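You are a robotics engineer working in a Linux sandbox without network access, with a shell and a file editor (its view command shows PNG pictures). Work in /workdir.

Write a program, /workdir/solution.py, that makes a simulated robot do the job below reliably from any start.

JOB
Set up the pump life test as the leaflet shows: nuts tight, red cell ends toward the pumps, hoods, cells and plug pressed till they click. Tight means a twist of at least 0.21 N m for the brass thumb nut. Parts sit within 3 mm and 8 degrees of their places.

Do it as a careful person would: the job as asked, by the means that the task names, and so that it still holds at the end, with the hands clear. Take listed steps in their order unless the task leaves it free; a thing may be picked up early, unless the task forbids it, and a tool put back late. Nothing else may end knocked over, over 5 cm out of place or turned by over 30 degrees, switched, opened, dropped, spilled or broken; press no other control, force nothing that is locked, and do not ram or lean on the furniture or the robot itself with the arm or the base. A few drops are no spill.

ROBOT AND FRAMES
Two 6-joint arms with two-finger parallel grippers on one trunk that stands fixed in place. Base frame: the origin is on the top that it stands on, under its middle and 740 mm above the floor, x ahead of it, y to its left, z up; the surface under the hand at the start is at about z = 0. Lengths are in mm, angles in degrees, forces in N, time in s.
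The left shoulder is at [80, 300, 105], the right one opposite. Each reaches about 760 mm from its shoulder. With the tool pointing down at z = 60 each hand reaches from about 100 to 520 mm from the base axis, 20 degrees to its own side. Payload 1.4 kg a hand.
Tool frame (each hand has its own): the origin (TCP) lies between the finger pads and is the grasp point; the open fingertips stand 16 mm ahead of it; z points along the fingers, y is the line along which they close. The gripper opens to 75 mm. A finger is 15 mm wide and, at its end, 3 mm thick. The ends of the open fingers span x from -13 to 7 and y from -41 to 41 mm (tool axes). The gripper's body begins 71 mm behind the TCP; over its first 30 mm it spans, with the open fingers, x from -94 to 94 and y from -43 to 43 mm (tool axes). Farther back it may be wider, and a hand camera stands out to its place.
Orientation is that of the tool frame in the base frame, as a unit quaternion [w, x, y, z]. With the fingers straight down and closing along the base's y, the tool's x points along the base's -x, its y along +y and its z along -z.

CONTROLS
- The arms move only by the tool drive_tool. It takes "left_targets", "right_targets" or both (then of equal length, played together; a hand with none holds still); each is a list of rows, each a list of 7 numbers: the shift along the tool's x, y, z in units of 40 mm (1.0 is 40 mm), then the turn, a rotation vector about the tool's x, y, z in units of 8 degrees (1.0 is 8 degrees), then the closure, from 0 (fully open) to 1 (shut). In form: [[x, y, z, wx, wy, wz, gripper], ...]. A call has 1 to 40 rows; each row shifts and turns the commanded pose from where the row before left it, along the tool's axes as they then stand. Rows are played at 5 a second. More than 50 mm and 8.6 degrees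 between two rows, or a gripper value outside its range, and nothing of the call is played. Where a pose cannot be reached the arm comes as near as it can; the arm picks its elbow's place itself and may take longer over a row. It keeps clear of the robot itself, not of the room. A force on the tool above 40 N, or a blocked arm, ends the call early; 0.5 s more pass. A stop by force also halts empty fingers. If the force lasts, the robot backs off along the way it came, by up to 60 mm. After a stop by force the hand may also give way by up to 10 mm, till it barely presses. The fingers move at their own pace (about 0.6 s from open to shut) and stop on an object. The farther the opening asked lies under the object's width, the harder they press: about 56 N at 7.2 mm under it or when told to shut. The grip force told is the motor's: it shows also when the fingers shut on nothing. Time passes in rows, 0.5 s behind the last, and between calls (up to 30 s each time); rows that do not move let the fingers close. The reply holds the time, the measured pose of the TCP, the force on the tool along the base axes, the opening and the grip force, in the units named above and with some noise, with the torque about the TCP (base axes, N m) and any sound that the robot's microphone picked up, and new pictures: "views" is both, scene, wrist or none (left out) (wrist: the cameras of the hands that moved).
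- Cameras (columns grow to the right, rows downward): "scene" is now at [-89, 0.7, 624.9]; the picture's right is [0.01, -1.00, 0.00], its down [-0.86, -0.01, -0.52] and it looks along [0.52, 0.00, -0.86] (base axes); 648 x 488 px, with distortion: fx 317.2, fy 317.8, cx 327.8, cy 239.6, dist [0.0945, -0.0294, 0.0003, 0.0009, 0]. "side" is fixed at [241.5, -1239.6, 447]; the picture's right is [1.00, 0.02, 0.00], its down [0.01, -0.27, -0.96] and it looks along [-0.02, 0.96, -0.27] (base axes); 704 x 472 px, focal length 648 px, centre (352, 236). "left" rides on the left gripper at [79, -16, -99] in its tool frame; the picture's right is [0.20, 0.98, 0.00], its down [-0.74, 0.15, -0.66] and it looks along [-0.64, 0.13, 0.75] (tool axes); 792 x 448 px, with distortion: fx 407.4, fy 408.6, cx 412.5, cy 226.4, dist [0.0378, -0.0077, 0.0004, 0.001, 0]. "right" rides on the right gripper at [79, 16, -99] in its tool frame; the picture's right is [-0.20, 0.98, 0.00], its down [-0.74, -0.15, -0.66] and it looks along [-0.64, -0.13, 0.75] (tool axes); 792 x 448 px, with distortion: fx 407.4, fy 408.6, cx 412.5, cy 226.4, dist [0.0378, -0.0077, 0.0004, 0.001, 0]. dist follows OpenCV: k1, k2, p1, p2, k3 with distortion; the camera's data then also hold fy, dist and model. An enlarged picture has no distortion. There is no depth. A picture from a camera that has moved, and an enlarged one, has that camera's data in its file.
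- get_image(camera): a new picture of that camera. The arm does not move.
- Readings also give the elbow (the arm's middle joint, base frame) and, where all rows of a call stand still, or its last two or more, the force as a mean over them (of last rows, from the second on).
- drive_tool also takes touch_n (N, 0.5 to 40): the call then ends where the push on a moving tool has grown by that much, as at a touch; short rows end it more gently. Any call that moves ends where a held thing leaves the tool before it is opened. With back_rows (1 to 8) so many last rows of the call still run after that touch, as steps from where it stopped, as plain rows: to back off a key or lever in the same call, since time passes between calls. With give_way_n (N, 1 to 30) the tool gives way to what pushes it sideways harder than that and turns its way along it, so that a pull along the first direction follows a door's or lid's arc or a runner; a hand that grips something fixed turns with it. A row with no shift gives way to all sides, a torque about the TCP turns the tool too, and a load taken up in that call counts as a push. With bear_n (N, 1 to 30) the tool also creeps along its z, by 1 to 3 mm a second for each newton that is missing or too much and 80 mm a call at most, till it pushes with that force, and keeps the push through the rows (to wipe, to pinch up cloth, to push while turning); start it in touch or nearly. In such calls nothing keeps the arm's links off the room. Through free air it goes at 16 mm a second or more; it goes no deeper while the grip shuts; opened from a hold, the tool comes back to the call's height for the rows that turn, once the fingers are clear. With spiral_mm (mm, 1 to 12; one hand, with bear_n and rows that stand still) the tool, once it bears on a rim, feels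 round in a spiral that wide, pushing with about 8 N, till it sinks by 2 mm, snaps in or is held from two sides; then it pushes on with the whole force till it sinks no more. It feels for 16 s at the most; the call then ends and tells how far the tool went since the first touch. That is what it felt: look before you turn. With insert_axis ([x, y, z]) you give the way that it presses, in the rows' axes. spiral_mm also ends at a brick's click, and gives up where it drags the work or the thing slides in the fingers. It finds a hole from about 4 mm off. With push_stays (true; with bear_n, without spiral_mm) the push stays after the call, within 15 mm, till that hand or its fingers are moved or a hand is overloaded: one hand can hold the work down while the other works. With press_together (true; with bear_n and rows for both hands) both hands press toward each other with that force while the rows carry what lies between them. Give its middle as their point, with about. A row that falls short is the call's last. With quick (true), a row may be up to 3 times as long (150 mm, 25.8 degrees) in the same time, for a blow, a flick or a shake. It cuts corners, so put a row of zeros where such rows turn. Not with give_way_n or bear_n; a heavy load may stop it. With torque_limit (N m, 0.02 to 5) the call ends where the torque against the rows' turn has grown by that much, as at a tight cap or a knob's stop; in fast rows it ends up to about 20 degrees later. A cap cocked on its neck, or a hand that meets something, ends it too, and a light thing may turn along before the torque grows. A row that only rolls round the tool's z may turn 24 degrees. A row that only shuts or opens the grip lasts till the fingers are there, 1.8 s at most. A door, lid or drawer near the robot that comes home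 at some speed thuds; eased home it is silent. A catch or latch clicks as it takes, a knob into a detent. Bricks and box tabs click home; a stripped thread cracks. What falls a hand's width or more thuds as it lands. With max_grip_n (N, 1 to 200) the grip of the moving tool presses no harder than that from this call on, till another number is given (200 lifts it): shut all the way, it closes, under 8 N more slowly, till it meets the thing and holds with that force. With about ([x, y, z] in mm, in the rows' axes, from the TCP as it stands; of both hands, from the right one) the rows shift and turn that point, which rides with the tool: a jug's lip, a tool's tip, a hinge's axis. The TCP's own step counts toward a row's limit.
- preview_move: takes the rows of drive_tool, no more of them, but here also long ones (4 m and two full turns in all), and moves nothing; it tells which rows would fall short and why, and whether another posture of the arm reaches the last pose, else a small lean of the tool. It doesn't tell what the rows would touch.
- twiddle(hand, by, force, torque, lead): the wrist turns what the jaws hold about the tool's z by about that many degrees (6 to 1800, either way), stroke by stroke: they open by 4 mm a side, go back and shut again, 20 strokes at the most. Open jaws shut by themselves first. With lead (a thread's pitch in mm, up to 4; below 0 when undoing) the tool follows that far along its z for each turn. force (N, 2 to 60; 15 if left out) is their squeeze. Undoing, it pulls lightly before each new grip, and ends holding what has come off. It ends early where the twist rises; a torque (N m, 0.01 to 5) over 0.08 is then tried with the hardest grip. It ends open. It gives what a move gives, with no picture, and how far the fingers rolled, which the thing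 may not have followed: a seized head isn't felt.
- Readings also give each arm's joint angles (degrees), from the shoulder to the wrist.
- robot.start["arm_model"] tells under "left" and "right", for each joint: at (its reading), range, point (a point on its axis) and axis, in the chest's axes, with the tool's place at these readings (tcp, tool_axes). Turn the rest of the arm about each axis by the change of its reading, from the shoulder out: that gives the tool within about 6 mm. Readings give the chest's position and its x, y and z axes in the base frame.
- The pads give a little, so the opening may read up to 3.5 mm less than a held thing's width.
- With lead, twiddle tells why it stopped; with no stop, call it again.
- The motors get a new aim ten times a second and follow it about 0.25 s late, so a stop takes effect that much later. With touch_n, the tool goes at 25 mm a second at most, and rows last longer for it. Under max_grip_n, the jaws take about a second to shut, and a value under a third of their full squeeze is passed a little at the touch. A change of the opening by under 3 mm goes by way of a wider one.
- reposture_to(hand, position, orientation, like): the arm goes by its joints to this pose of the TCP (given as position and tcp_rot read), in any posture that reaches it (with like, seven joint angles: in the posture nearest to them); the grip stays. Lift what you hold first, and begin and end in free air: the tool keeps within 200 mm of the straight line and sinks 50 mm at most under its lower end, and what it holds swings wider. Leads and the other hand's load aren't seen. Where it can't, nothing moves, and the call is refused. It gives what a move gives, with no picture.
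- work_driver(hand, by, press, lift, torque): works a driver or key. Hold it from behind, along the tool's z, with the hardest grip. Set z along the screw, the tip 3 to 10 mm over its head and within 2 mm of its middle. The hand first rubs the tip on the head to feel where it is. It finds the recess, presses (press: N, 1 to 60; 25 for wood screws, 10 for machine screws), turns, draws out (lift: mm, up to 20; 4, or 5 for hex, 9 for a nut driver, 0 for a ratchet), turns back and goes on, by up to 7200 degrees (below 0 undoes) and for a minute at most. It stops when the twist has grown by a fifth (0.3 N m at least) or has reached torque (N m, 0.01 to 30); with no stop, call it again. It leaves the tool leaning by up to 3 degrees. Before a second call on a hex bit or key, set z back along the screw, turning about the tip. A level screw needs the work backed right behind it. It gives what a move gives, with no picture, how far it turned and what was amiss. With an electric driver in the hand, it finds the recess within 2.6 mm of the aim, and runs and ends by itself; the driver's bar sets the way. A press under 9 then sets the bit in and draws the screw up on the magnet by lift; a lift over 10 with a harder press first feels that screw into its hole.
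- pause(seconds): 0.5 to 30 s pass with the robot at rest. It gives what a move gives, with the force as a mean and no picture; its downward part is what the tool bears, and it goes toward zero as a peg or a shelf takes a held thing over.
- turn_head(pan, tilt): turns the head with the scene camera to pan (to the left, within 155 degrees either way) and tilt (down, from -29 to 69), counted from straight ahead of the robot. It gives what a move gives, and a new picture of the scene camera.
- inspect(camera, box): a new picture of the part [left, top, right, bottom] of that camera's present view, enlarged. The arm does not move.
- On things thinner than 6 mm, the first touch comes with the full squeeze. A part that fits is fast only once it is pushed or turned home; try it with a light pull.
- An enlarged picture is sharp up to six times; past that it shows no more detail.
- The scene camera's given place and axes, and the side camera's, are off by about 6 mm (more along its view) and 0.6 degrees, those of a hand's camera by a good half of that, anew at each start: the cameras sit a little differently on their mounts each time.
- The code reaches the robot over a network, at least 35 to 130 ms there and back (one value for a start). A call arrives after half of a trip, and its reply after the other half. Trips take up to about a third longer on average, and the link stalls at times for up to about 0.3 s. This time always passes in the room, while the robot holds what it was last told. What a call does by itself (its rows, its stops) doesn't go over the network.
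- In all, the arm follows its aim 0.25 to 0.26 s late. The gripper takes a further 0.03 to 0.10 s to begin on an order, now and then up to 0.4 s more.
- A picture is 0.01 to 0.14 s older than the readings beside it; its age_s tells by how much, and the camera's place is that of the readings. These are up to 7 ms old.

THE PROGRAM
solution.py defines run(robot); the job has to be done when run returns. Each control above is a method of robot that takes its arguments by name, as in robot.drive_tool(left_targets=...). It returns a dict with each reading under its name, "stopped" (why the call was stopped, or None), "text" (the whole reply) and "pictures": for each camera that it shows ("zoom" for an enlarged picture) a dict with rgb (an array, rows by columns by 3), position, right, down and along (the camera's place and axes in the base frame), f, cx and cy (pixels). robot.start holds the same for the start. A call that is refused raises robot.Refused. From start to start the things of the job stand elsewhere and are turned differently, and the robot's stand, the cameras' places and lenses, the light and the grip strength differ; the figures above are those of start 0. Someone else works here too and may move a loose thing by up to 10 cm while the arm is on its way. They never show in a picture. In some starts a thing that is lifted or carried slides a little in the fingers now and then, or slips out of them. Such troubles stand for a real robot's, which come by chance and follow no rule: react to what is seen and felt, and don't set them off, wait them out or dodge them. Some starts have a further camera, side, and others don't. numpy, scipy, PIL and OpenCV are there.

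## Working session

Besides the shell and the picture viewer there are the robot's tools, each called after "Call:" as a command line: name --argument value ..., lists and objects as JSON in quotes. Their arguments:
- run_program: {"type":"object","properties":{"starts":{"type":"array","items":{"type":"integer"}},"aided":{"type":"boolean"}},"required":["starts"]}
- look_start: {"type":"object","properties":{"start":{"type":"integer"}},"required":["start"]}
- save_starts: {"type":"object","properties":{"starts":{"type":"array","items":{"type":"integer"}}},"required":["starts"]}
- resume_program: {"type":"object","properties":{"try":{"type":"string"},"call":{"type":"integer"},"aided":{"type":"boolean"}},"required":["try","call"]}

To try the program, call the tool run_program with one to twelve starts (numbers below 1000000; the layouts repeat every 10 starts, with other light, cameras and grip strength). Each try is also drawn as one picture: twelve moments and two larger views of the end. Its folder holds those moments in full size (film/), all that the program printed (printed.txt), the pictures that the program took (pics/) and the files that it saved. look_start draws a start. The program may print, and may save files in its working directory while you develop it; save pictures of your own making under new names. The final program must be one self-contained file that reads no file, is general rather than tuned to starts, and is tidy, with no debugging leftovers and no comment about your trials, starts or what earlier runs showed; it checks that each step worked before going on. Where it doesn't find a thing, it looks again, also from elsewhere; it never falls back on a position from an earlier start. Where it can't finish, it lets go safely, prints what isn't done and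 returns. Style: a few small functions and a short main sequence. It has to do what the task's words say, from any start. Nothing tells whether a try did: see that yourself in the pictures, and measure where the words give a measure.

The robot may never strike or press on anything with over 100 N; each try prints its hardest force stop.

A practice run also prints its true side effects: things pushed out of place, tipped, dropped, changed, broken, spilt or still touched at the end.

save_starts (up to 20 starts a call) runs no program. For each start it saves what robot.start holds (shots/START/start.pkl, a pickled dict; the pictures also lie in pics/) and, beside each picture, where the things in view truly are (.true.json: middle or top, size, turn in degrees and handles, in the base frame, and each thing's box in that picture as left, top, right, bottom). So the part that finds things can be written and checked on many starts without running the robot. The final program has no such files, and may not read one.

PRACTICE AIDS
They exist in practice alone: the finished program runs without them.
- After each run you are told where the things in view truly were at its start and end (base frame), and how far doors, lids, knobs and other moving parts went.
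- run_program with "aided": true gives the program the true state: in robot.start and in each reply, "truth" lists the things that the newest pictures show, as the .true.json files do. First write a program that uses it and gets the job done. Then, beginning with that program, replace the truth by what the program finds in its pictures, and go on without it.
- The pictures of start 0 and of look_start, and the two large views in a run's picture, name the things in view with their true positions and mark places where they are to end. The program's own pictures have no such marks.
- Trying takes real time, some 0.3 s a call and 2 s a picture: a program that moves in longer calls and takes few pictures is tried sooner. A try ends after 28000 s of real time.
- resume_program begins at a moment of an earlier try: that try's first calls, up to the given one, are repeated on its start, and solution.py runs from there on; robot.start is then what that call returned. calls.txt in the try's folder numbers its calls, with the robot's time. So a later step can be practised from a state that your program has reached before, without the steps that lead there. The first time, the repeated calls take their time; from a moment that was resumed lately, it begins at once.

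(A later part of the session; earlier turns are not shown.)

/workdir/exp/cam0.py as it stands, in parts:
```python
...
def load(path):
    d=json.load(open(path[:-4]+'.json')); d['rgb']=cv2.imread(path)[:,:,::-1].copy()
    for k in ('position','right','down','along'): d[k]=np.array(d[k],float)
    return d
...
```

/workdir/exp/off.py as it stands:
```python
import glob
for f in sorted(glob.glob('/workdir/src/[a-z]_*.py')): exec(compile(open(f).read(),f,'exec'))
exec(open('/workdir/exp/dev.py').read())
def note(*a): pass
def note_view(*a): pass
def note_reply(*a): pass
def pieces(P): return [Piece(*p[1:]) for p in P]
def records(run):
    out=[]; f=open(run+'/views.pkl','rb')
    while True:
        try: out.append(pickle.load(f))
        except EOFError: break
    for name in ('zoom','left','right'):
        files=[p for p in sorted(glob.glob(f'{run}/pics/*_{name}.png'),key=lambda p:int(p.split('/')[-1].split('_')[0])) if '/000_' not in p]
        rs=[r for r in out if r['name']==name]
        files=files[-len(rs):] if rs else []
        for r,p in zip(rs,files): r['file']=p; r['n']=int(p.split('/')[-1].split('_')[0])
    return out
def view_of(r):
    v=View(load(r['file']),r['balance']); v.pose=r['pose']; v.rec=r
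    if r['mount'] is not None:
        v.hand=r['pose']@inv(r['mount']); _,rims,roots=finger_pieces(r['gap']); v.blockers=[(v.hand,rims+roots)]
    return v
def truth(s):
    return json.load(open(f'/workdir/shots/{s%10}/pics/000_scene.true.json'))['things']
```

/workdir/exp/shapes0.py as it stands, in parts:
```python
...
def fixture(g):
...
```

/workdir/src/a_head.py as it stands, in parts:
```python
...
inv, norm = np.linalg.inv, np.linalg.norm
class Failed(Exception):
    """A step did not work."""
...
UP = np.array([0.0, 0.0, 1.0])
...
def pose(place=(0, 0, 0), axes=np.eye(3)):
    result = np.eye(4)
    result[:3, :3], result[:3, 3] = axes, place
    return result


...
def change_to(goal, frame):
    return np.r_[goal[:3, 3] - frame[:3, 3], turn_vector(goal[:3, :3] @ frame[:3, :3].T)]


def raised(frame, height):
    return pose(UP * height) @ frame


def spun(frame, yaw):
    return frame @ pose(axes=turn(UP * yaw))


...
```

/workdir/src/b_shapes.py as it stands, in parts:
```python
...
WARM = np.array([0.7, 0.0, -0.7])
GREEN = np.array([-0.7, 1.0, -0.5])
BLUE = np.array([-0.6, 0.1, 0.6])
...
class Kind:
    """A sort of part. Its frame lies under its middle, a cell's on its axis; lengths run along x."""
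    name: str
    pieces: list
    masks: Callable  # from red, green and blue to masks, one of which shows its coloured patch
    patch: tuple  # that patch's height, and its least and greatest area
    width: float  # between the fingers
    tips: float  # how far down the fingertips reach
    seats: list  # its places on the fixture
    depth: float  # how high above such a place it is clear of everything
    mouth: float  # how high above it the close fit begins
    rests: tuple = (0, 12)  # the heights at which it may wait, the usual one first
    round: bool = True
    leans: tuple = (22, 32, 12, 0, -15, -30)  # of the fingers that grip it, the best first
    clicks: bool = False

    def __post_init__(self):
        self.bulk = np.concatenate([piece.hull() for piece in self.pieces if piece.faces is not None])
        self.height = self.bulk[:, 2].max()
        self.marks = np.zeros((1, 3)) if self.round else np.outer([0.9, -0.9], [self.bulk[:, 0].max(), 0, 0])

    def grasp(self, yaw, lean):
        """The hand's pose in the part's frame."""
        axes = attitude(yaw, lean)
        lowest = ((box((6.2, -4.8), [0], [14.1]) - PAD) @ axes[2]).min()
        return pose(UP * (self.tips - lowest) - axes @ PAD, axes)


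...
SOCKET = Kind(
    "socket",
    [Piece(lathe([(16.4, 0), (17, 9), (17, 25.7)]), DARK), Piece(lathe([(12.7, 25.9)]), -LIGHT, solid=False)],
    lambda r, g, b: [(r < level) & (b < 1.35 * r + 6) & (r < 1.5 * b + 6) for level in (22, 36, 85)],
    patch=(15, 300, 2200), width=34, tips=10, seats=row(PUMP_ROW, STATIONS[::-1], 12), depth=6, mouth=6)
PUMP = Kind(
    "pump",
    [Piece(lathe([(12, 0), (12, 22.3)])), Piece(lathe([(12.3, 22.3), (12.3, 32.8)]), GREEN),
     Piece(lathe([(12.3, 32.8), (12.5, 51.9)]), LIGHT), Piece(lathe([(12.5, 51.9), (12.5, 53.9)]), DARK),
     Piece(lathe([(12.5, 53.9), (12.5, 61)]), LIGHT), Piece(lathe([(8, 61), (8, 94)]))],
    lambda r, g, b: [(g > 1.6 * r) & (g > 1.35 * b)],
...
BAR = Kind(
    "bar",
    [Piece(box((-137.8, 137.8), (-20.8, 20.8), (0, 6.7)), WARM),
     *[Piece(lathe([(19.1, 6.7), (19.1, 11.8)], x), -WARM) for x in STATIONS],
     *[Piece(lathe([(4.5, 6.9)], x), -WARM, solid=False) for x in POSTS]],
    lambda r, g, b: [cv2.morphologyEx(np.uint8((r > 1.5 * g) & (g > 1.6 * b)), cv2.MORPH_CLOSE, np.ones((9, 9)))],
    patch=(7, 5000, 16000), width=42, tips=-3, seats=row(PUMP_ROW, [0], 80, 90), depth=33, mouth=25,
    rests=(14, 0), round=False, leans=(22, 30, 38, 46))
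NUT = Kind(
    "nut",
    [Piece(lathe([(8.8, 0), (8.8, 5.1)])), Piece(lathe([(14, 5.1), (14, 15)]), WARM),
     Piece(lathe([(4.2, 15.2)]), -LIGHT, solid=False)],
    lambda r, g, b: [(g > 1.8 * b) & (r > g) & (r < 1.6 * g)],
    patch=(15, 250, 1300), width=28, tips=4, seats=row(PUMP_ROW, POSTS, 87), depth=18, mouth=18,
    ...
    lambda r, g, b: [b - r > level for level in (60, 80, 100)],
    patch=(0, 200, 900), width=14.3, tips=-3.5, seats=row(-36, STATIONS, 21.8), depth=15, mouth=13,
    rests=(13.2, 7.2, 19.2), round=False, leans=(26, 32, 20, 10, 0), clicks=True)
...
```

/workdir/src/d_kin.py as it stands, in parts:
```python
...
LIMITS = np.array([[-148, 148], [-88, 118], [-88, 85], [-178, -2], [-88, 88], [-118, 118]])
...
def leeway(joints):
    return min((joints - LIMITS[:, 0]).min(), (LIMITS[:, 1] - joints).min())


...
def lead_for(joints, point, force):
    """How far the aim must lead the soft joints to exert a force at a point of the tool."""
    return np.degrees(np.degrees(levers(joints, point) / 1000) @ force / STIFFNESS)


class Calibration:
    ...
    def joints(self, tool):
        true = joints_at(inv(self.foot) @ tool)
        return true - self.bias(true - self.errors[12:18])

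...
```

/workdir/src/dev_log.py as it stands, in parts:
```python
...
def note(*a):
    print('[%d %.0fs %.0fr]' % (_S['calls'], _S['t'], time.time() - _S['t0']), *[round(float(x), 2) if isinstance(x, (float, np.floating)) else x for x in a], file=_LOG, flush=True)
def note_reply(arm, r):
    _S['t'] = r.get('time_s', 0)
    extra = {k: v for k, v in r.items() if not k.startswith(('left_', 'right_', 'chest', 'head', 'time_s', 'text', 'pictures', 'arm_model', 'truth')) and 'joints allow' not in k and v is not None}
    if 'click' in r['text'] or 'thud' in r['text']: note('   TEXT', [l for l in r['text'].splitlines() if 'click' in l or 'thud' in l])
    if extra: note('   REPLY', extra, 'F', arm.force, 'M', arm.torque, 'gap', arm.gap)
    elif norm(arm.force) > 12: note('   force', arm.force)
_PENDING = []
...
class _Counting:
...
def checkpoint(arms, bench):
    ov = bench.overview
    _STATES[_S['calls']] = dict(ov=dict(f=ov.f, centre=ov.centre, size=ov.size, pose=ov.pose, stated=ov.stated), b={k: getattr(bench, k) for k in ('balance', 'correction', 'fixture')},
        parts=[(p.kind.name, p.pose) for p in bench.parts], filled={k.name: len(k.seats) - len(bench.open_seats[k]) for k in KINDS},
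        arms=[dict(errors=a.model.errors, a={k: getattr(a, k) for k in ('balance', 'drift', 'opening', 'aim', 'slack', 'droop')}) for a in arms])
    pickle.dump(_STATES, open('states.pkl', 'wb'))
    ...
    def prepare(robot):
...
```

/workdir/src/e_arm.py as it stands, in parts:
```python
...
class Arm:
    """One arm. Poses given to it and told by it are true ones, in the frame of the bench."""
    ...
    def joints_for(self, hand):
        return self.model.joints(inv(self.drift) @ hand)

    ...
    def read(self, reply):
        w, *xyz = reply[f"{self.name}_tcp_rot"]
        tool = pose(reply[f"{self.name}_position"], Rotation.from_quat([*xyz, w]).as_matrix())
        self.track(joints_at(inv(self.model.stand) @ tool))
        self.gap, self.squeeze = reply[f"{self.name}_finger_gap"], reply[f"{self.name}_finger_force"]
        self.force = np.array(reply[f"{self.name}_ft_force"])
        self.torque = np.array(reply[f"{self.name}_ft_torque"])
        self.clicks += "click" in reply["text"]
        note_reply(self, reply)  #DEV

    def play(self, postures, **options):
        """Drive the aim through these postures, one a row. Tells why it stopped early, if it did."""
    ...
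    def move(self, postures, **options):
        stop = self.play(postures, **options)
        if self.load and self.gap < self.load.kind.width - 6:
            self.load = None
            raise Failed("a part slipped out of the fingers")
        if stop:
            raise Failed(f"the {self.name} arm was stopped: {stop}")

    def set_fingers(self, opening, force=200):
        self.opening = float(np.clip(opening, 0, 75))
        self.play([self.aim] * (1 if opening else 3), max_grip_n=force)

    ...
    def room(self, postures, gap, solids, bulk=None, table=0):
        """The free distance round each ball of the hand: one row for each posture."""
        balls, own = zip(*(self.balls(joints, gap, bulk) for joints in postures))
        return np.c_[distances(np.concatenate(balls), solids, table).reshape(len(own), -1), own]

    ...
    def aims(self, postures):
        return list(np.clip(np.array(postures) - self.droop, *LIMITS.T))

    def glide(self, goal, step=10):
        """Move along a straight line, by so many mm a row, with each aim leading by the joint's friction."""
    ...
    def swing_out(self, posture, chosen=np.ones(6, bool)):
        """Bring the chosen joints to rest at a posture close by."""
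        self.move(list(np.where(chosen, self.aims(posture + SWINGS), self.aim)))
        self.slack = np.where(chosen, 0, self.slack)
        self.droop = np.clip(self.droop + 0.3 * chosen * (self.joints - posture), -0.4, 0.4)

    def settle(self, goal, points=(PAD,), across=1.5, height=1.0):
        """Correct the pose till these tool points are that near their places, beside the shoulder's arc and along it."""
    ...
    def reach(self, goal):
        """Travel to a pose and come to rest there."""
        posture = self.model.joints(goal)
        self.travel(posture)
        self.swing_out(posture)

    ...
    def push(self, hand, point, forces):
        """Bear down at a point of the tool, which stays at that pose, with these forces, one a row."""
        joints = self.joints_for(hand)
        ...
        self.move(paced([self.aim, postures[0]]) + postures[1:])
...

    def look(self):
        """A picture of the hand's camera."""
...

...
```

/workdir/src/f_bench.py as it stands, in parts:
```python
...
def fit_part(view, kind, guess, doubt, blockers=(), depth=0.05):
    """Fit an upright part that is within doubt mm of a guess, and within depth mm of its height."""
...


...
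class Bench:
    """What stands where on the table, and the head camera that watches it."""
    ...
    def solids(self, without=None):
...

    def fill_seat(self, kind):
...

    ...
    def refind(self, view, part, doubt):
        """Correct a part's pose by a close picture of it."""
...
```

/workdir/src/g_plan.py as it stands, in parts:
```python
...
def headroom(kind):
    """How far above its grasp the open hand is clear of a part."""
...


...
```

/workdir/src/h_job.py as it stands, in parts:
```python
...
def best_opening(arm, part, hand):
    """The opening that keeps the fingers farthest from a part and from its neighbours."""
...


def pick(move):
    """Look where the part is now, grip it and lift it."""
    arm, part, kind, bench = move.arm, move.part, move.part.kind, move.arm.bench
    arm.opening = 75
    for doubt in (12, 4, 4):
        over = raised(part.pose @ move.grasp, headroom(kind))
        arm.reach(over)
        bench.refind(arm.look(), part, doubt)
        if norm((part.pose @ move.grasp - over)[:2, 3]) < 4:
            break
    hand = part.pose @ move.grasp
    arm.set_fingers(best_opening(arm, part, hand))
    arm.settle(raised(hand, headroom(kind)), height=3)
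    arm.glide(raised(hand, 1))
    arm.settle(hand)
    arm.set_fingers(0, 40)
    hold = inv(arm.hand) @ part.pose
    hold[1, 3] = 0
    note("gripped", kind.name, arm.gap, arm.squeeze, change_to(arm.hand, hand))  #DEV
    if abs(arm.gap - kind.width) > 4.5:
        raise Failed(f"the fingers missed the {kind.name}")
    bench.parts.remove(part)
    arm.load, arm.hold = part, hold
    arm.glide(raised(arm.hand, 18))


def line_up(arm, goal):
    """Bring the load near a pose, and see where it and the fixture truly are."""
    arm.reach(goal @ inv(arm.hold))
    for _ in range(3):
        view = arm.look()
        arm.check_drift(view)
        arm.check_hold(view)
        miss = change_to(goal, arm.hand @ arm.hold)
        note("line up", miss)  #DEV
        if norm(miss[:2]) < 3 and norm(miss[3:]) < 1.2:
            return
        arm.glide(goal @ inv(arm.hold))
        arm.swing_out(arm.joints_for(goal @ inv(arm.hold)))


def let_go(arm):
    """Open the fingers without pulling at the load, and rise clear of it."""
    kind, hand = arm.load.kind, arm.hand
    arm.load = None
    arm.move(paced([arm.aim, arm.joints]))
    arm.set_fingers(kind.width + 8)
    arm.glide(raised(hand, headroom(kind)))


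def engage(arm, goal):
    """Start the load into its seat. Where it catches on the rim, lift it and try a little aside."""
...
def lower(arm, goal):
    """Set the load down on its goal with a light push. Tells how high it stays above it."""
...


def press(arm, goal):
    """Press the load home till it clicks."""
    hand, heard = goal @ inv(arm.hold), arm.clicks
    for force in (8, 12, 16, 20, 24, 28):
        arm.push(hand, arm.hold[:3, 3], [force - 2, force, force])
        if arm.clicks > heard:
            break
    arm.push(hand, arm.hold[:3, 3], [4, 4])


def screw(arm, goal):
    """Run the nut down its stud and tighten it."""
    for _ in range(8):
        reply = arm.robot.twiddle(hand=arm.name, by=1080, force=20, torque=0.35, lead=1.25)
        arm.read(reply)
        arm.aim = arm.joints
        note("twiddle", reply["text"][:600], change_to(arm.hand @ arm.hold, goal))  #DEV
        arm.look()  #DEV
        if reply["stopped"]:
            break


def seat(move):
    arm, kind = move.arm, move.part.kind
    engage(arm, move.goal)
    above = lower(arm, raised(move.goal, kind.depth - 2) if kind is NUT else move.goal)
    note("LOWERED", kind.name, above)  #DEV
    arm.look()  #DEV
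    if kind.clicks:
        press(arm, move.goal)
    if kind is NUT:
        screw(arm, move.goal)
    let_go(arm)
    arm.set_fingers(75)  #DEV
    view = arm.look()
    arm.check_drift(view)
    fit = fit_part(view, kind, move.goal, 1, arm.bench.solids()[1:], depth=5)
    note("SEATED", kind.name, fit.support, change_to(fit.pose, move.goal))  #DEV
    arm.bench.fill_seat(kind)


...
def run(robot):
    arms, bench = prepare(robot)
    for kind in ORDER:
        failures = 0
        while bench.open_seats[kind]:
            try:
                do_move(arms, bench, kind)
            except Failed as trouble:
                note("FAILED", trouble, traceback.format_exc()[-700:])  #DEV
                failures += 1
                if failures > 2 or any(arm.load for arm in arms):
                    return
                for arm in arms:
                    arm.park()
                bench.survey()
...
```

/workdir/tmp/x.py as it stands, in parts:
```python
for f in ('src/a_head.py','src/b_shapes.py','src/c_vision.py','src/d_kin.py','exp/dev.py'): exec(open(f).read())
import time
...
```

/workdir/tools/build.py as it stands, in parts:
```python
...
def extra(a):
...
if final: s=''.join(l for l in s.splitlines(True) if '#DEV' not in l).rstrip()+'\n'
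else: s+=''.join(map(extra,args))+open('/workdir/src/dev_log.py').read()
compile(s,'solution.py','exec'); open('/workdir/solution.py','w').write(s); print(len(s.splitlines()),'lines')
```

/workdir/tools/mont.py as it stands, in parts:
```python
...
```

```bash
cd /workdir && cat > exp/nutrange.py <<'E'
exec(open('/workdir/exp/off.py').read())
class Rb: start=pickle.load(open('shots/0/start.pkl','rb'))
for F in ((310,-5),(260,45),(310,45),(325,-20)):
    b=Bench(Rb); b.fixture=pose([*F,0])
    for k in (SOCKET,PUMP,BAR):
        while b.open_seats[k]: b.fill_seat(k)
    for n,seat in zip(('left','right'),NUT.seats):
        a=Arm(Rb,b,n); out=[]
        for yaw in range(-240,241,15):
            q=a.model.joints(raised(b.fixture@seat@NUT.grasp(yaw,0),2))
            if abs(yaw-q[0])<180: out.append('%d:%.0f/%.0f/%.0f'%(yaw,leeway(q),q[3],a.room([q],38,b.solids()).min()))
        print(F,n,' '.join(out))
E
python3 exp/nutrange.py; sed -n '/^\[476 /,/^\[481 /p;/^\[520 /,/^\[526 /p' runs/012_start102/log.txt | cut -c1-150
```

```text
(310, -5) left -210:-60/-18/6 -195:-43/-18/6 -180:-26/-18/6 -165:-9/-18/6 -150:7/-18/6 -135:15/-17/6 -120:14/-16/6 -105:14/-16/6 -90:13/-15/6 -75:12/-14/6 -60:11/-13/6 -45:11/-13/6 -30:11/-13/6 -15:11/-13/6 0:12/-14/6 15:12/-14/6 30:13/-15/6 45:14/-16/6 60:15/-17/6 75:15/-17/6 90:3/-18/6 105:-14/-18/6 120:-30/-18/6 135:-47/-18/6
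(310, -5) right -135:-45/-19/6 -120:-28/-18/6 -105:-12/-18/6 -90:4/-18/6 -75:15/-17/6 -60:15/-17/6 -45:14/-16/6 -30:13/-15/6 -15:13/-15/6 0:12/-14/6 15:12/-14/6 30:12/-14/6 45:12/-14/6 60:12/-14/6 75:13/-15/6 90:13/-15/6 105:14/-16/6 120:15/-17/6 135:15/-17/6 150:5/-18/6 165:-11/-18/6 180:-27/-18/6 195:-44/-19/6 210:-61/-19/6
(260, 45) left -195:-46/-18/6 -180:-28/-18/6 -165:-11/-18/6 -150:5/-19/6 -135:17/-19/6 -120:17/-19/6 -105:17/-19/6 -90:16/-18/6 -75:16/-18/6 -60:16/-18/6 -45:16/-18/6 -30:16/-18/6 -15:16/-18/6 0:16/-18/6 15:16/-18/6 30:16/-18/6 45:17/-19/6 60:17/-19/6 75:17/-19/6 90:8/-19/6 105:-8/-18/6 120:-25/-18/6 135:-43/-18/6 150:-60/-18/6
(260, 45) right -135:-59/-19/6 -120:-42/-19/6 -105:-25/-19/6 -90:-9/-18/6 -75:7/-18/6 -60:16/-18/6 -45:15/-17/6 -30:15/-17/6 -15:14/-16/6 0:13/-15/6 15:13/-15/6 30:13/-15/6 45:13/-15/6 60:13/-15/6 75:13/-15/6 90:14/-16/6 105:14/-16/6 120:15/-17/6 135:15/-17/6 150:16/-18/6 165:2/-18/6 180:-14/-18/6 195:-30/-19/6 210:-47/-19/6
(310, 45) left -195:-51/-19/6 -180:-34/-19/6 -165:-17/-19/6 -150:-1/-19/6 -135:15/-18/6 -120:16/-18/6 -105:15/-17/6 -90:15/-17/6 -75:14/-16/6 -60:14/-16/6 -45:13/-15/6 -30:13/-15/6 -15:13/-15/6 0:14/-16/6 15:14/-16/6 30:14/-16/6 45:15/-17/6 60:16/-18/6 75:16/-18/6 90:11/-18/6 105:-5/-19/6 120:-21/-19/6 135:-38/-19/6 150:-55/-19/6
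(310, 45) right -135:-53/-18/6 -120:-36/-18/6 -105:-20/-17/6 -90:-4/-17/6 -75:12/-16/6 -60:13/-15/6 -45:12/-14/6 -30:11/-13/6 -15:10/-12/6 0:9/-11/6 15:9/-11/6 30:8/-10/6 45:8/-10/6 60:9/-11/6 75:9/-11/6 90:10/-12/6 105:11/-13/6 120:12/-14/6 135:13/-15/6 150:12/-16/6 165:-4/-17/6 180:-20/-17/6 195:-37/-18/6 210:-54/-18/6
(325, -20) left -210:-59/-18/6 -195:-42/-18/6 -180:-25/-17/6 -165:-9/-17/6 -150:7/-16/6 -135:14/-16/6 -120:13/-15/6 -105:12/-14/6 -90:11/-13/6 -75:10/-12/6 -60:9/-11/6 -45:9/-11/6 -30:8/-10/6 -15:9/-11/6 0:9/-11/6 15:10/-12/6 30:11/-13/6 45:12/-14/6 60:13/-15/6 75:14/-16/6 90:1/-17/6 105:-15/-17/6 120:-31/-18/6 135:-48/-18/6
(325, -20) right -150:-59/-18/6 -135:-42/-18/6 -120:-25/-18/6 -105:-8/-18/6 -90:8/-18/6 -75:15/-17/6 -60:14/-16/6 -45:13/-15/6 -30:13/-15/6 -15:12/-14/6 0:11/-13/6 15:11/-13/6 30:11/-13/6 45:11/-13/6 60:12/-14/6 75:12/-14/6 90:13/-15/6 105:14/-16/6 120:15/-17/6 135:15/-17/6 150:2/-18/6 165:-15/-18/6 180:-31/-18/6 195:-48/-18/6
[476 769s 1029r] drift 0.91 228.13 [-0.08 -0.43  0.28  0.2   0.2  -0.04]
[476 769s 1029r] hold nut (0.51, 31, array([-2.67,  0.55, -0.5 ,  0.01,  0.03,  0.  ])) (0.53, 33, array([-1.57,  0.45, -1.82,  0.02,  1.44,  0.  ]))
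[476 769s 1029r] line up [-1.67  0.79  2.16 -0.14 -0.38  0.1 ]
[476 769s 1029r]   settle 2.03 -0.05 [ 0.13 -1.92  2.4  -1.93 -0.02  0.11]
[477 771s 1033r]   settle 0.25 2.09 [-0.15 -0.23 -0.22  0.27  0.16  0.34]
[478 772s 1036r] DIP nut 0 5.19 [ 0.18  0.25 12.81  0.13  0.63 -0.19]
[479 774s 1038r] glide [-0.37 -0.21  3.18] miss [-0.68 -0.45  1.88 -0.1  -0.17 -0.38]
[480 775s 1040r] push 5 [ 0.56  2.07 -5.45  0.64  0.22  0.24] [-0.5  0.2  0.4] clicks 0
[480 775s 1040r] LOWERED nut -5.45
[482 806s 1076r]    TEXT ['heard: pop, thud']
[482 806s 1076r]    REPLY {'stopped': 'it has come off its thread and is still held', 'heard': 'pop, thud', 'fingers rolled': 81.0, 'strokes': 3} F [ 
[482 806s 1076r] twiddle time_s: 806.5
left_position: [350.7, 109.6, 109.8]
left_tcp_rot: [0.024, 0.482, 0.876, -0.006]
left_ft_force: [0.6, -0.5, 0.2]
left_ft_torque: [-0.03, 0.05, 0.01]
left_finger_gap: 26.6
left_finger_force: 18.7
left_joint angles: [35.7, 23.1, 0.0, 79.8, 74.2, 89.6, -22.0]
left_elbow: [160.0, 228.0, 348.1]
right_position: [48.1, -482.1, 192.8]
right_tcp_rot: [0.078, 0.732, 0.672, -0.085]
right_ft_force: [-0.2, -0.9, 0.9]
right_ft_torque: [-0.01, 0.01, -0.02]
right_finger_gap: 36.5
right_finger_force: 0.1
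right_joint angles: [-93.8, -19.4, 0.0, 104.0, 82.2, 90.3, 1.1]
right_elbow: [63.9, -232.1, 3 [  3.95  -2.42   5.37   1.6    1.48 -99.83]
[486 810s 1081r] glide [ 0.83 -0.63 20.66] miss [ 2.06 -1.09  0.15 -0.22 -0.41 -0.01]
[488 811s 1083r] drift 0.82 752.56 [-0.59 -0.26 -0.1  -0.04 -0.12  0.11]
[488 811s 1083r] SEATED nut 0.14 [ 1.01  1.58  0.77 -0.    0.    0.  ]
[488 811s 1083r] MOVE nut right True 3.21 [ 317.37 -374.53    0.  ] [ 347.56 -138.19   87.  ]
[488 811s 1083r] travel [ 95. -20.  15.  -8.   0.   0.] rows 22 spare 0.81
[489 816s 1089r] travel [-15.52  13.1   20.32 -32.12   1.64  -5.57] rows 12 spare 0.06
[492 821s 1094r] refind nut 0.0 0.0 moved [0. 0. 0. 0. 0. 0.] z 0.0
[492 821s 1094r] FAILED the nut is no longer where it was Traceback (most recent call last):
  File "solution.py", line 1242, in run
    do_move(arms, bench, kind)
    ~~~~~~~^^^^^^^^^^^^^^^^^^^
  File "solution.py", line 1218, in do_move
    pick(move)
    ~~~~^^^^^^
  File "solution.py", line 1093, in pick
    bench.refind(arm.look(), part, doubt)
    ~~~~~~~~~~~~^^^^^^^^^^^^^^^^^^^^^^^^^
  File "solution.py", line 991, in refind
    raise Failed(f"the {kind.name} is no longer where it was")
<run_path>.Failed: the nut is no longer where it was

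[492 821s 1095r] travel [-95. -20.  15.  -8.   0.   0.] rows 12 spare 1.0
[496 824s 1101r] parts [('socket', 288, 195), ('socket', 147, 231), ('socket', 274, 262), ('socket', 153, 101), ('pump', 448, 206), ('pump', 388, 206)
[496 824s 1101r] MOVE nut right True 3.19 [ 318.72 -310.83    0.  ] [ 347.56 -138.19   87.  ]
[496 824s 1101r] travel [ -1.57  11.69  22.1  -32.46   1.86  -1.94] rows 14 spare 1.0
[499 831s 1107r] refind nut 0.95 76.0 moved [-0.36  0.24 -0.    0.    0.    0.  ] z -0.38
[500 832s 1108r]   settle 1.31 -1.13 [ 0.01 -0.31  0.63 -0.35  0.02  0.13]
[501 834s 1109r] glide [ -1.65  -0.13 -19.13] miss [-1.8  -0.09 -1.74 -0.03  0.11  0.13]
[501 834s 1109r]   settle 0.79 -2.74 [ 0.06 -0.04  0.71 -0.58 -0.1   0.08]
[502 836s 1111r]   settle 1.04 -0.6 [-0.08 -0.57  0.7  -0.96 -0.1   0.2 ]
[503 838s 1112r]   settle 1.17 -0.54 [-0.06 -0.67  0.78 -1.06  0.01  0.07]
[504 840s 1114r]   settle 2.27 -0.65 [ 0.06 -0.53  0.64 -1.18 -0.1   0.06]
[505 842s 1115r]   settle 0.82 -0.15 [-0.02 -0.61  0.6  -0.83  0.01  0.04]
[506 844s 1117r]   settle 0.96 -0.12 [-0.02 -0.58  0.59 -0.85  0.01  0.04]
[507 846s 1118r]   settle 0.96 -0.06 [ 0.01 -0.63  0.63 -0.84  0.13  0.01]
[508 848s 1120r]   settle 0.77 -0.05 [-0.1  -0.65  0.65 -0.84  0.01  0.11]
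[509 850s 1121r]   settle 0.96 0.01 [ 0.03 -0.58  0.59 -0.85  0.02 -0.02]
[511 854s 1126r] gripped nut 26.2 35.6 [-1.02  0.25  0.34  0.12  0.93 -0.03]
[512 855s 1128r] glide [ 0.  0. 18.] miss [-2.04  0.03 -0.84  0.    0.05 -0.  ]
[512 855s 1128r] travel [ 22.11  18.41  -8.27  -8.66   3.12 -67.78] rows 10 spare 0.11
[515 860s 1136r] drift 0.88 333.64 [-0.69  1.39  1.61 -0.31  0.1   0.03]
[515 860s 1136r] hold nut (0.5, 29, array([ 0.27, -0.15,  0.16, -0.  ,  0.12,  0.  ])) (0.51, 30, array([-0.05, -0.39,  0.76, -0.01,  1.73,  0.  ]))
[515 860s 1136r] line up [-1.3  -0.49 -1.3   0.23 -0.28  0.06]
[515 860s 1136r]   settle 1.63 -3.18 [-0.15 -1.83  3.11 -2.7   0.17  0.12]
[516 862s 1138r]   settle 1.67 0.3 [-0.26 -0.68  0.85 -0.45  0.25  0.1 ]
[517 864s 1141r]   settle 1.93 0.85 [-0.19 -0.58  0.64 -0.18  0.25  0.03]
[518 866s 1143r]   settle 0.79 0.69 [-0.17 -0.61  0.63 -0.79  0.25  0.03]
[519 868s 1146r]   settle 1.65 0.5 [-0.13 -0.61  0.66 -0.98  0.09 -0.  ]
[520 870s 1149r]   settle 1.01 0.58 [-0.26 -0.56  0.64 -0.84  0.25  0.08]
[520 870s 1149r]   settle 1.01 0.58 [-0.26 -0.56  0.64 -0.84  0.25  0.08]
[521 872s 1152r]   settle 1.09 0.45 [-0.1  -0.59  0.66 -0.85  0.09 -0.04]
[521 872s 1152r]   settle 1.09 0.45 [-0.1  -0.59  0.66 -0.85  0.09 -0.04]
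[522 873s 1154r]   settle 0.43 0.6 [-0.26 -0.46  0.52 -0.57  0.33  0.24]
[522 873s 1154r]   settle 0.43 0.6 [-0.26 -0.46  0.52 -0.57  0.33  0.24]
[523 875s 1157r] DIP nut 0 8.1 [-0.66 -0.74  9.9  -1.08  1.8  -0.09]
[523 875s 1157r] DIP nut 0 8.1 [-0.66 -0.74  9.9  -1.08  1.8  -0.09]
[524 876s 1159r] glide [0.07 0.39 6.1 ] miss [-0.5  -0.44 -0.96  0.15  0.04  0.06]
[524 876s 1159r] glide [0.07 0.39 6.1 ] miss [-0.5  -0.44 -0.96  0.15  0.04  0.06]
[525 878s 1161r] push 5 [ 0.41 -0.75 -1.7  -0.64  0.21 -0.09] [0.1 0.9 1.6] clicks 0
[525 878s 1161r] push 5 [ 0.41 -0.75 -1.7  -0.64  0.21 -0.09] [0.1 0.9 1.6] clicks 0
[525 878s 1161r] LOWERED nut -1.7
[525 878s 1161r] LOWERED nut -1.7
[527 905s 1197r]    REPLY {'stopped': 'the arm has no room for the strokes', 'fingers rolled': 45.0, 'strokes': 4} F [3.  2.2 0.5] M [-0.06  0.05  0.0
[527 905s 1197r]    REPLY {'stopped': 'the arm has no room for the strokes', 'fingers rolled': 45.0, 'strokes': 4} F [3.  2.2 0.5] M [-0.06  0.05  0.0
[527 905s 1197r] twiddle time_s: 904.9
[527 905s 1197r] twiddle time_s: 904.9
left_position: [45.6, 481.4, 189.0]
left_position: [45.6, 481.4, 189.0]
left_tcp_rot: [-0.079, 0.729, -0.674, -0.084]
left_tcp_rot: [-0.079, 0.729, -0.674, -0.084]
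left_ft_force: [-0.2, 0.1, -0.3]
left_ft_force: [-0.2, 0.1, -0.3]
left_ft_torque: [0.05, 0.03, -0.01]
left_ft_torque: [0.05, 0.03, -0.01]
left_finger_gap: 74.9
left_finger_gap: 74.9
left_finger_force: 0.0
left_finger_force: 0.0
left_joint angles: [-94.6, -19.8, 0.0, 105.1, 81.5, 89.9, -0.1]
left_joint angles: [-94.6, -19.8, 0.0, 105.1, 81.5, 89.9, -0.1]
left_elbow: [66.1, 231.0, 353.1]
left_elbow: [66.1, 231.0, 353.1]
right_position: [350.5, -129.9, 111.4]
right_position: [350.5, -129.9, 111.4]
right_tcp_rot: [-0.03, 0.603, 0.797, -0.011]
right_tcp_rot: [-0.03, 0.603, 0.797, -0.011]
right_ft_force: [3.0, 2.2, 0.5]
right_ft_force: [3.0, 2.2, 0.5]
right_ft_torque: [-0.06, 0.05, 0.09]
right_ft_torque: [-0.06, 0.05, 0.09]
right_finger_gap: 27.2
right_finger_gap: 27.2
right_finger_force: 19.2
right_finger_force: 19.2
right_joint angles: [21.8, 15.0, 0.0, 91.1, 76.8, 87.7, 95.8]
right_joint angles: [21.8, 15.0, 0.0, 91.1, 76.8, 87.7, 95.8]
right_elbow: [142.0, -267.0, 3 [ -1.4    0.22   5.17  -1.95   1.08 -28.28]
right_elbow: [142.0, -267.0, 3 [ -1.4    0.22   5.17  -1.95   1.08 -28.28]
[531 909s 1201r] glide [ 0.17  0.09 19.24] miss [ 2.47  0.82  2.38 -0.01  0.02  0.16]
[531 909s 1201r] glide [ 0.17  0.09 19.24] miss [ 2.47  0.82  2.38 -0.01  0.02  0.16]
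[533 910s 1203r] drift 0.96 381.65 [ 1.22 -0.42 -0.97  0.16 -0.21  0.2 ]
[533 910s 1203r] drift 0.96 381.65 [ 1.22 -0.42 -0.97  0.16 -0.21  0.2 ]
[533 910s 1203r] SEATED nut 0.08 [-0.82 -0.08  1.34  0.   -0.    0.  ]
[533 910s 1203r] SEATED nut 0.08 [-0.82 -0.08  1.34  0.   -0.    0.  ]
[533 910s 1203r] END
[533 910s 1203r] END
```

```bash
cd /workdir && ls runs/012_start102/pics | grep png | sort -n | tail -22 | tr '\n' ' '
```

```text
442_right.png 454_right.png 457_right.png 473_right.png 478_right.png 491_right.png 494_right.png 505_right.png 515_left.png 526_left.png 531_left.png 534_left.png 539_left.png 543_right.png 545_zoom.png 546_zoom.png 547_zoom.png 550_right.png 567_right.png 578_right.png 581_right.png 586_right.png 
```

```bash
cd /workdir && P=runs/012_start102/pics; python3 tools/mont.py tmp/m1.png 2 0.9 $P/526_left.png $P/539_left.png $P/567_right.png $P/581_right.png
```

```text
(no output)
```

View /workdir/tmp/m1.png

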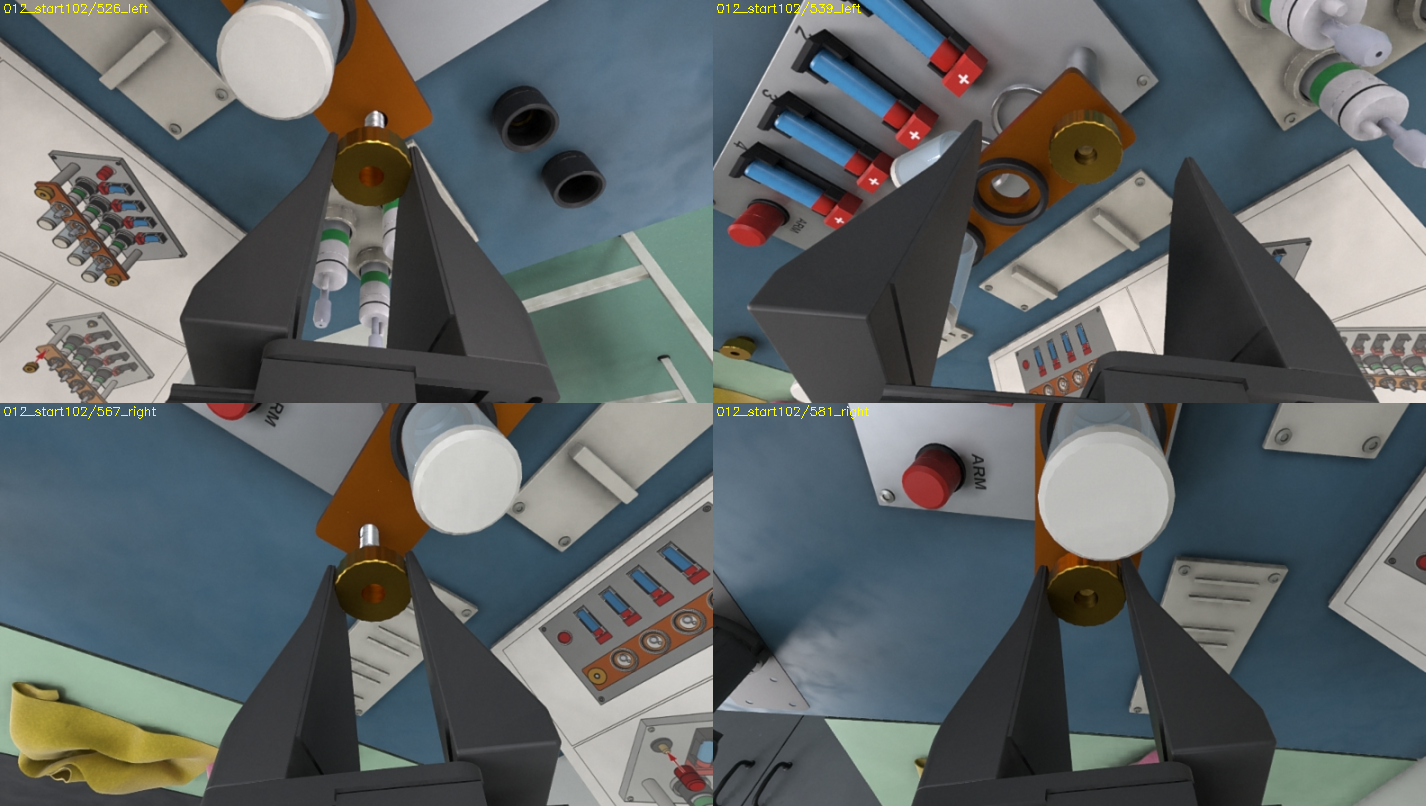

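```bash
cd /workdir && python3 - <<'E'
s=open('src/e_arm.py').read()
s=s.replace('''self.clicks += "click" in reply["text"]''','''self.clicks += any(sound in str(reply.get("heard")) for sound in ("snap", "click"))''')
s=s.replace('''        return list(np.clip(np.array(postures) - self.droop, *LIMITS.T))
''','''        """What to aim at so that the loaded arm comes to rest in these postures."""
        lift = lead_for(postures[-1], self.hold[:3, 3], UP * self.load.kind.weight) if self.load else 0
        return list(np.clip(np.array(postures) + lift - self.droop, *LIMITS.T))
''')
s=s.replace('''        self.droop = np.clip(self.droop + 0.3 * chosen * (self.joints - posture), -0.4, 0.4)
''','''        off = chosen * (self.joints - posture)
        self.droop = np.clip(self.droop + off * np.clip(abs(off) * 1.5, 0.25, 0.8), -1.5, 1.5)
        if chosen.all(): note("  swing", posture, "off", off, "droop", self.droop, "F", self.force)  #DEV
''')
open('src/e_arm.py','w').write(s)
s=open('src/b_shapes.py').read()
s=s.replace('''    clicks: bool = False
''','''    clicks: bool = False
    weight: float = 0.3
''').replace('leans=(22, 30, 38, 46))','leans=(22, 30, 38, 46), weight=3.0)').replace('tips=-3.5','tips=-2.8')
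s=s.replace('''GREEN = np''','''YELLOW = np.array([-0.3, 1.0, -0.7])
GREEN = np''').replace('(14, 15)]), WARM)','(14, 15)]), YELLOW)')
open('src/b_shapes.py','w').write(s)
s=open('src/h_job.py').read()
a=s.index('def pick('); b=s.index('def line_up')
s=s[:a]+'''def grip(arm, part, hand):
    """Close the fingers on a part. Where they meet its tray go a little higher, where nothing, lower."""
    opening = best_opening(arm, part, hand)
    for attempt in range(3):
        arm.set_fingers(opening)
        if attempt == 0:
            arm.settle(raised(hand, headroom(part.kind)), height=3)
            arm.glide(raised(hand, 1))
        arm.settle(hand)
        arm.set_fingers(0, 40)
        note("gripped", part.kind.name, arm.gap, arm.squeeze, change_to(arm.hand, hand))  #DEV
        excess = arm.gap + 1 - part.kind.width
        if abs(excess) < 2:
            arm.bench.parts.remove(part)
            arm.load, arm.hold = part, inv(arm.hand) @ part.pose
            arm.hold[1, 3] = 0
            return
        hand = raised(hand, 1.8 * np.sign(excess))
    raise Failed(f"the fingers missed the {part.kind.name}")


def pick(move):
    """Look where the part is now, grip it and lift it."""
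    arm, part = move.arm, move.part
    arm.opening = 75
    for doubt in (12, 4, 4):
        over = raised(part.pose @ move.grasp, headroom(part.kind))
        arm.reach(over)
        arm.bench.refind(arm.look(), part, doubt)
        if norm((part.pose @ move.grasp - over)[:2, 3]) < 4:
            break
    grip(arm, part, part.pose @ move.grasp)
    lifted = raised(arm.hand, 18)
    arm.glide(lifted)
    if arm.hand[2, 3] < lifted[2, 3] - 12:
        arm.load = None
        raise Failed(f"the {part.kind.name} does not come up")


'''+s[b:]
a=s.index('def press('); b=s.index('    let_go(arm)\n    arm.set_fingers(75)')
s=s[:a]+'''def press(arm, goal):
    """Press the load home till it clicks."""
    hand = goal @ inv(arm.hold)
    for force in (9, 13, 17, 22):
        if not arm.clicks:
            arm.push(hand, arm.hold[:3, 3], [force - 2, force, force])
    arm.push(hand, arm.hold[:3, 3], [4, 4])


def screw(arm, goal):
    """Run the nut down its stud and tighten it."""
    hold = arm.hold
    at = lambda yaw, z=0: raised(spun(goal, yaw), z) @ inv(hold)
    yaws = np.arange(360, -361, -12)
    roll = arm.joints[5]
    yaws = [yaw for yaw in yaws if abs(roll + yaw) < 150 and leeway(arm.joints_for(at(yaw))) > 6]
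    note("yaws", yaws[0], yaws[-1], roll)
    now = 0
    arm.set_fingers(0, 15)
    for stroke in range(30):
        z = (arm.hand @ hold)[2, 3] - goal[2, 3] if stroke == 0 else 2
        way = [arm.joints_for(at(yaw, z)) for yaw in yaws if yaw < now] or [arm.joints]
        way = arm.aims([q + lead_for(q, hold[:3, 3], -UP * 3) for q in way])
        stop = arm.play(way + way[-1:] * 2, quick=True, torque_limit=0.15)
        now = arm.joints[5] - roll
        note("stroke", stroke, stop, change_to(arm.hand @ hold, goal), arm.torque, arm.force, arm.gap, arm.squeeze)
        if stop:
            break
        arm.move([arm.joints])
        arm.set_fingers(NUT.width + 10)
        way = arm.aims([arm.joints_for(at(yaw, 2)) for yaw in yaws[::-1]])
        arm.play(way, quick=True)
        arm.settle(at(yaws[0], 2), across=2.5, height=1.5)
        view = arm.look()
        fit = fit_part(view, NUT, raised(goal, 4), 1, arm.bench.solids()[1:], depth=8)
        note("NUT", fit.support, change_to(fit.pose, goal))
        now = yaws[0]
        arm.set_fingers(0, 15)
    start = arm.hand @ hold
    arm.set_fingers(0, 200)
    for angle in np.arange(1, 40):
        q = arm.joints_for(spun(start, -angle) @ inv(hold))
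        if leeway(q) < 0:
            break
        arm.play(arm.aims([q] * 4))
        note("tighten", angle, change_to(arm.hand @ hold, start), arm.torque, arm.force, arm.aim - arm.joints, arm.gap, arm.squeeze)
        if abs(arm.torque[2]) > (0.45 if arm.side < 0 else 1.5):
            break


def seat(move):
    arm, kind = move.arm, move.part.kind
    arm.clicks = 0
    engage(arm, move.goal)
    above = lower(arm, raised(move.goal, 4) if kind is NUT else move.goal)
    note("LOWERED", kind.name, above)  #DEV
    arm.look()  #DEV
    if kind.clicks:
        press(arm, move.goal)
    if kind is NUT:
        checkpoint(ARMS, arm.bench)  #DEV
        screw(arm, move.goal)
'''+s[b:]
s=s.replace('''    arms, bench = prepare(robot)
''','''    arms, bench = prepare(robot)
    globals()["ARMS"] = arms  #DEV
''')
open('src/h_job.py','w').write(s)
s=open('src/dev_log.py').read()
s=s.replace("""    if 'click' in r['text'] or 'thud' in r['text']: note('   TEXT', [l for l in r['text'].splitlines() if 'click' in l or 'thud' in l])
""","").replace("    elif norm(arm.force) > 12","    elif norm(arm.force) > 16")
open('src/dev_log.py','w').write(s)
s=open('src/h_job.py').read()
s=s.replace('traceback.format_exc()[-700:]','[f.name for f in traceback.extract_tb(trouble.__traceback__)]')
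open('src/h_job.py','w').write(s)
E
python3 tools/build.py 'ORDER=(BAR,NUT)'
```

```text
1353 lines
```

Call:
run_program --starts '[100,101,105]'

```text
start 100: the program ran to its end; ended at 665 s after 349 calls; force stops 0; side effects: none; picture: runs/013_start100/film.png
truly, at the start (base frame, mm): clamp bar middle [470.0, -3.0, 20.0], turned -89.0 degrees; contact socket middle [166.0, 268.0, 13.0], turned -88.0 degrees; green-banded pump middle [390.0, 275.0, 55.0], turned -90.0 degrees; contact socket middle [151.0, 137.0, 13.0], turned -119.0 degrees; green-banded pump middle [450.0, 275.0, 55.0], turned -20.0 degrees; contact socket middle [300.0, 299.0, 13.0], turned -96.0 degrees; green-banded pump middle [390.0, 215.0, 55.0], turned 50.0 degrees; contact socket middle [294.0, 186.0, 13.0], turned -80.0 degrees; green-banded pump middle [450.0, 215.0, 55.0], turned 120.0 degrees; blue battery cell middle [450.0, -198.0, 13.0], turned -90.0 degrees; mist hood middle [119.0, -139.0, 25.0], turned -59.0 degrees; blue battery cell middle [450.0, -244.0, 13.0], turned 90.0 degrees; mist hood middle [174.0, -175.0, 25.0], turned -73.0 degrees; blue battery cell middle [450.0, -290.0, 13.0], turned 90.0 degrees; mist hood middle [288.0, -196.0, 25.0], turned -112.0 degrees; blue battery cell middle [450.0, -336.0, 13.0], turned -90.0 degrees
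truly, at the end (base frame, mm): clamp bar middle [349.0, -5.0, 86.0], turned -90.0 degrees; contact socket middle [166.0, 268.0, 13.0], turned -88.0 degrees; green-banded pump middle [390.0, 275.0, 55.0], turned -90.0 degrees; contact socket middle [151.0, 137.0, 13.0], turned -119.0 degrees; green-banded pump middle [450.0, 275.0, 55.0], turned -20.0 degrees; contact socket middle [300.0, 299.0, 13.0], turned -96.0 degrees; green-banded pump middle [390.0, 215.0, 55.0], turned 50.0 degrees; contact socket middle [294.0, 186.0, 13.0], turned -80.0 degrees; green-banded pump middle [450.0, 215.0, 55.0], turned 120.0 degrees; blue battery cell middle [450.0, -198.0, 13.0], turned -90.0 degrees; mist hood middle [119.0, -139.0, 25.0], turned -59.0 degrees; blue battery cell middle [450.0, -244.0, 13.0], turned 90.0 degrees; mist hood middle [174.0, -175.0, 25.0], turned -73.0 degrees; blue battery cell middle [450.0, -290.0, 13.0], turned 90.0 degrees; mist hood middle [288.0, -196.0, 25.0], turned -112.0 degrees; blue battery cell middle [450.0, -336.0, 13.0], turned -90.0 degrees

start 101: the program ran to its end; ended at 727 s after 392 calls; force stops 0; side effects: none; picture: runs/013_start101/film.png
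truly, at the start (base frame, mm): clamp bar middle [420.0, 45.0, 20.0], turned -90.0 degrees; contact socket middle [137.0, 330.0, 13.0], turned -82.0 degrees; green-banded pump middle [340.0, 325.0, 55.0], turned -90.0 degrees; contact socket middle [131.0, 213.0, 13.0], turned -100.0 degrees; green-banded pump middle [400.0, 325.0, 55.0], turned -20.0 degrees; contact socket middle [194.0, 246.0, 13.0], turned -68.0 degrees; green-banded pump middle [340.0, 265.0, 55.0], turned 50.0 degrees; contact socket middle [267.0, 269.0, 13.0], turned -95.0 degrees; green-banded pump middle [400.0, 265.0, 55.0], turned 120.0 degrees; blue battery cell middle [400.0, -148.0, 13.0], turned -90.0 degrees; mist hood middle [148.0, -124.0, 25.0], turned -82.0 degrees; blue battery cell middle [400.0, -194.0, 13.0], turned 90.0 degrees; mist hood middle [151.0, -254.0, 25.0], turned -53.0 degrees; blue battery cell middle [403.0, -255.0, 13.0], turned 90.0 degrees; mist hood middle [154.0, -180.0, 25.0], turned -86.0 degrees; blue battery cell middle [400.0, -286.0, 13.0], turned -90.0 degrees
truly, at the end (base frame, mm): clamp bar middle [299.0, 45.0, 86.0], turned -90.0 degrees; contact socket middle [137.0, 330.0, 13.0], turned -82.0 degrees; green-banded pump middle [340.0, 325.0, 55.0], turned -90.0 degrees; contact socket middle [131.0, 213.0, 13.0], turned -100.0 degrees; green-banded pump middle [400.0, 325.0, 55.0], turned -20.0 degrees; contact socket middle [194.0, 246.0, 13.0], turned -68.0 degrees; green-banded pump middle [340.0, 265.0, 55.0], turned 50.0 degrees; contact socket middle [267.0, 269.0, 13.0], turned -95.0 degrees; green-banded pump middle [400.0, 265.0, 55.0], turned 120.0 degrees; blue battery cell middle [400.0, -148.0, 13.0], turned -90.0 degrees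; mist hood middle [148.0, -124.0, 25.0], turned -82.0 degrees; blue battery cell middle [400.0, -194.0, 13.0], turned 90.0 degrees; mist hood middle [151.0, -254.0, 25.0], turned -53.0 degrees; blue battery cell middle [403.0, -255.0, 13.0], turned 90.0 degrees; mist hood middle [154.0, -180.0, 25.0], turned -86.0 degrees; blue battery cell middle [400.0, -286.0, 13.0], turned -90.0 degrees

start 105: the program ran to its end; ended at 794 s after 419 calls; force stops 0; side effects: none; picture: runs/013_start105/film.png
truly, at the start (base frame, mm): clamp bar middle [470.0, 45.0, 20.0], turned -90.0 degrees; contact socket middle [154.0, 260.0, 13.0], turned -80.0 degrees; green-banded pump middle [390.0, 325.0, 55.0], turned -90.0 degrees; contact socket middle [178.0, 147.0, 13.0], turned -76.0 degrees; green-banded pump middle [450.0, 325.0, 55.0], turned -20.0 degrees; contact socket middle [222.0, 313.0, 13.0], turned -51.0 degrees; green-banded pump middle [390.0, 265.0, 55.0], turned 50.0 degrees; contact socket middle [294.0, 294.0, 13.0], turned -68.0 degrees; green-banded pump middle [450.0, 265.0, 55.0], turned 120.0 degrees; blue battery cell middle [450.0, -148.0, 13.0], turned -90.0 degrees; mist hood middle [109.0, -60.0, 25.0], turned -58.0 degrees; blue battery cell middle [451.0, -213.0, 13.0], turned 90.0 degrees; mist hood middle [127.0, -223.0, 25.0], turned -59.0 degrees; blue battery cell middle [450.0, -240.0, 13.0], turned 90.0 degrees; mist hood middle [360.0, -166.0, 25.0], turned -68.0 degrees; blue battery cell middle [450.0, -286.0, 13.0], turned -90.0 degrees
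truly, at the end (base frame, mm): clamp bar middle [350.0, 45.0, 86.0], turned -90.0 degrees; contact socket middle [154.0, 260.0, 13.0], turned -80.0 degrees; green-banded pump middle [390.0, 325.0, 55.0], turned -90.0 degrees; contact socket middle [178.0, 147.0, 13.0], turned -76.0 degrees; green-banded pump middle [450.0, 325.0, 55.0], turned -20.0 degrees; contact socket middle [222.0, 313.0, 13.0], turned -51.0 degrees; green-banded pump middle [390.0, 265.0, 55.0], turned 50.0 degrees; contact socket middle [294.0, 294.0, 13.0], turned -68.0 degrees; green-banded pump middle [450.0, 265.0, 55.0], turned 120.0 degrees; blue battery cell middle [450.0, -148.0, 13.0], turned -90.0 degrees; mist hood middle [109.0, -60.0, 25.0], turned -58.0 degrees; blue battery cell middle [451.0, -213.0, 13.0], turned 90.0 degrees; mist hood middle [127.0, -223.0, 25.0], turned -59.0 degrees; blue battery cell middle [450.0, -240.0, 13.0], turned 90.0 degrees; mist hood middle [360.0, -166.0, 25.0], turned -68.0 degrees; blue battery cell middle [450.0, -286.0, 13.0], turned -90.0 degrees
```

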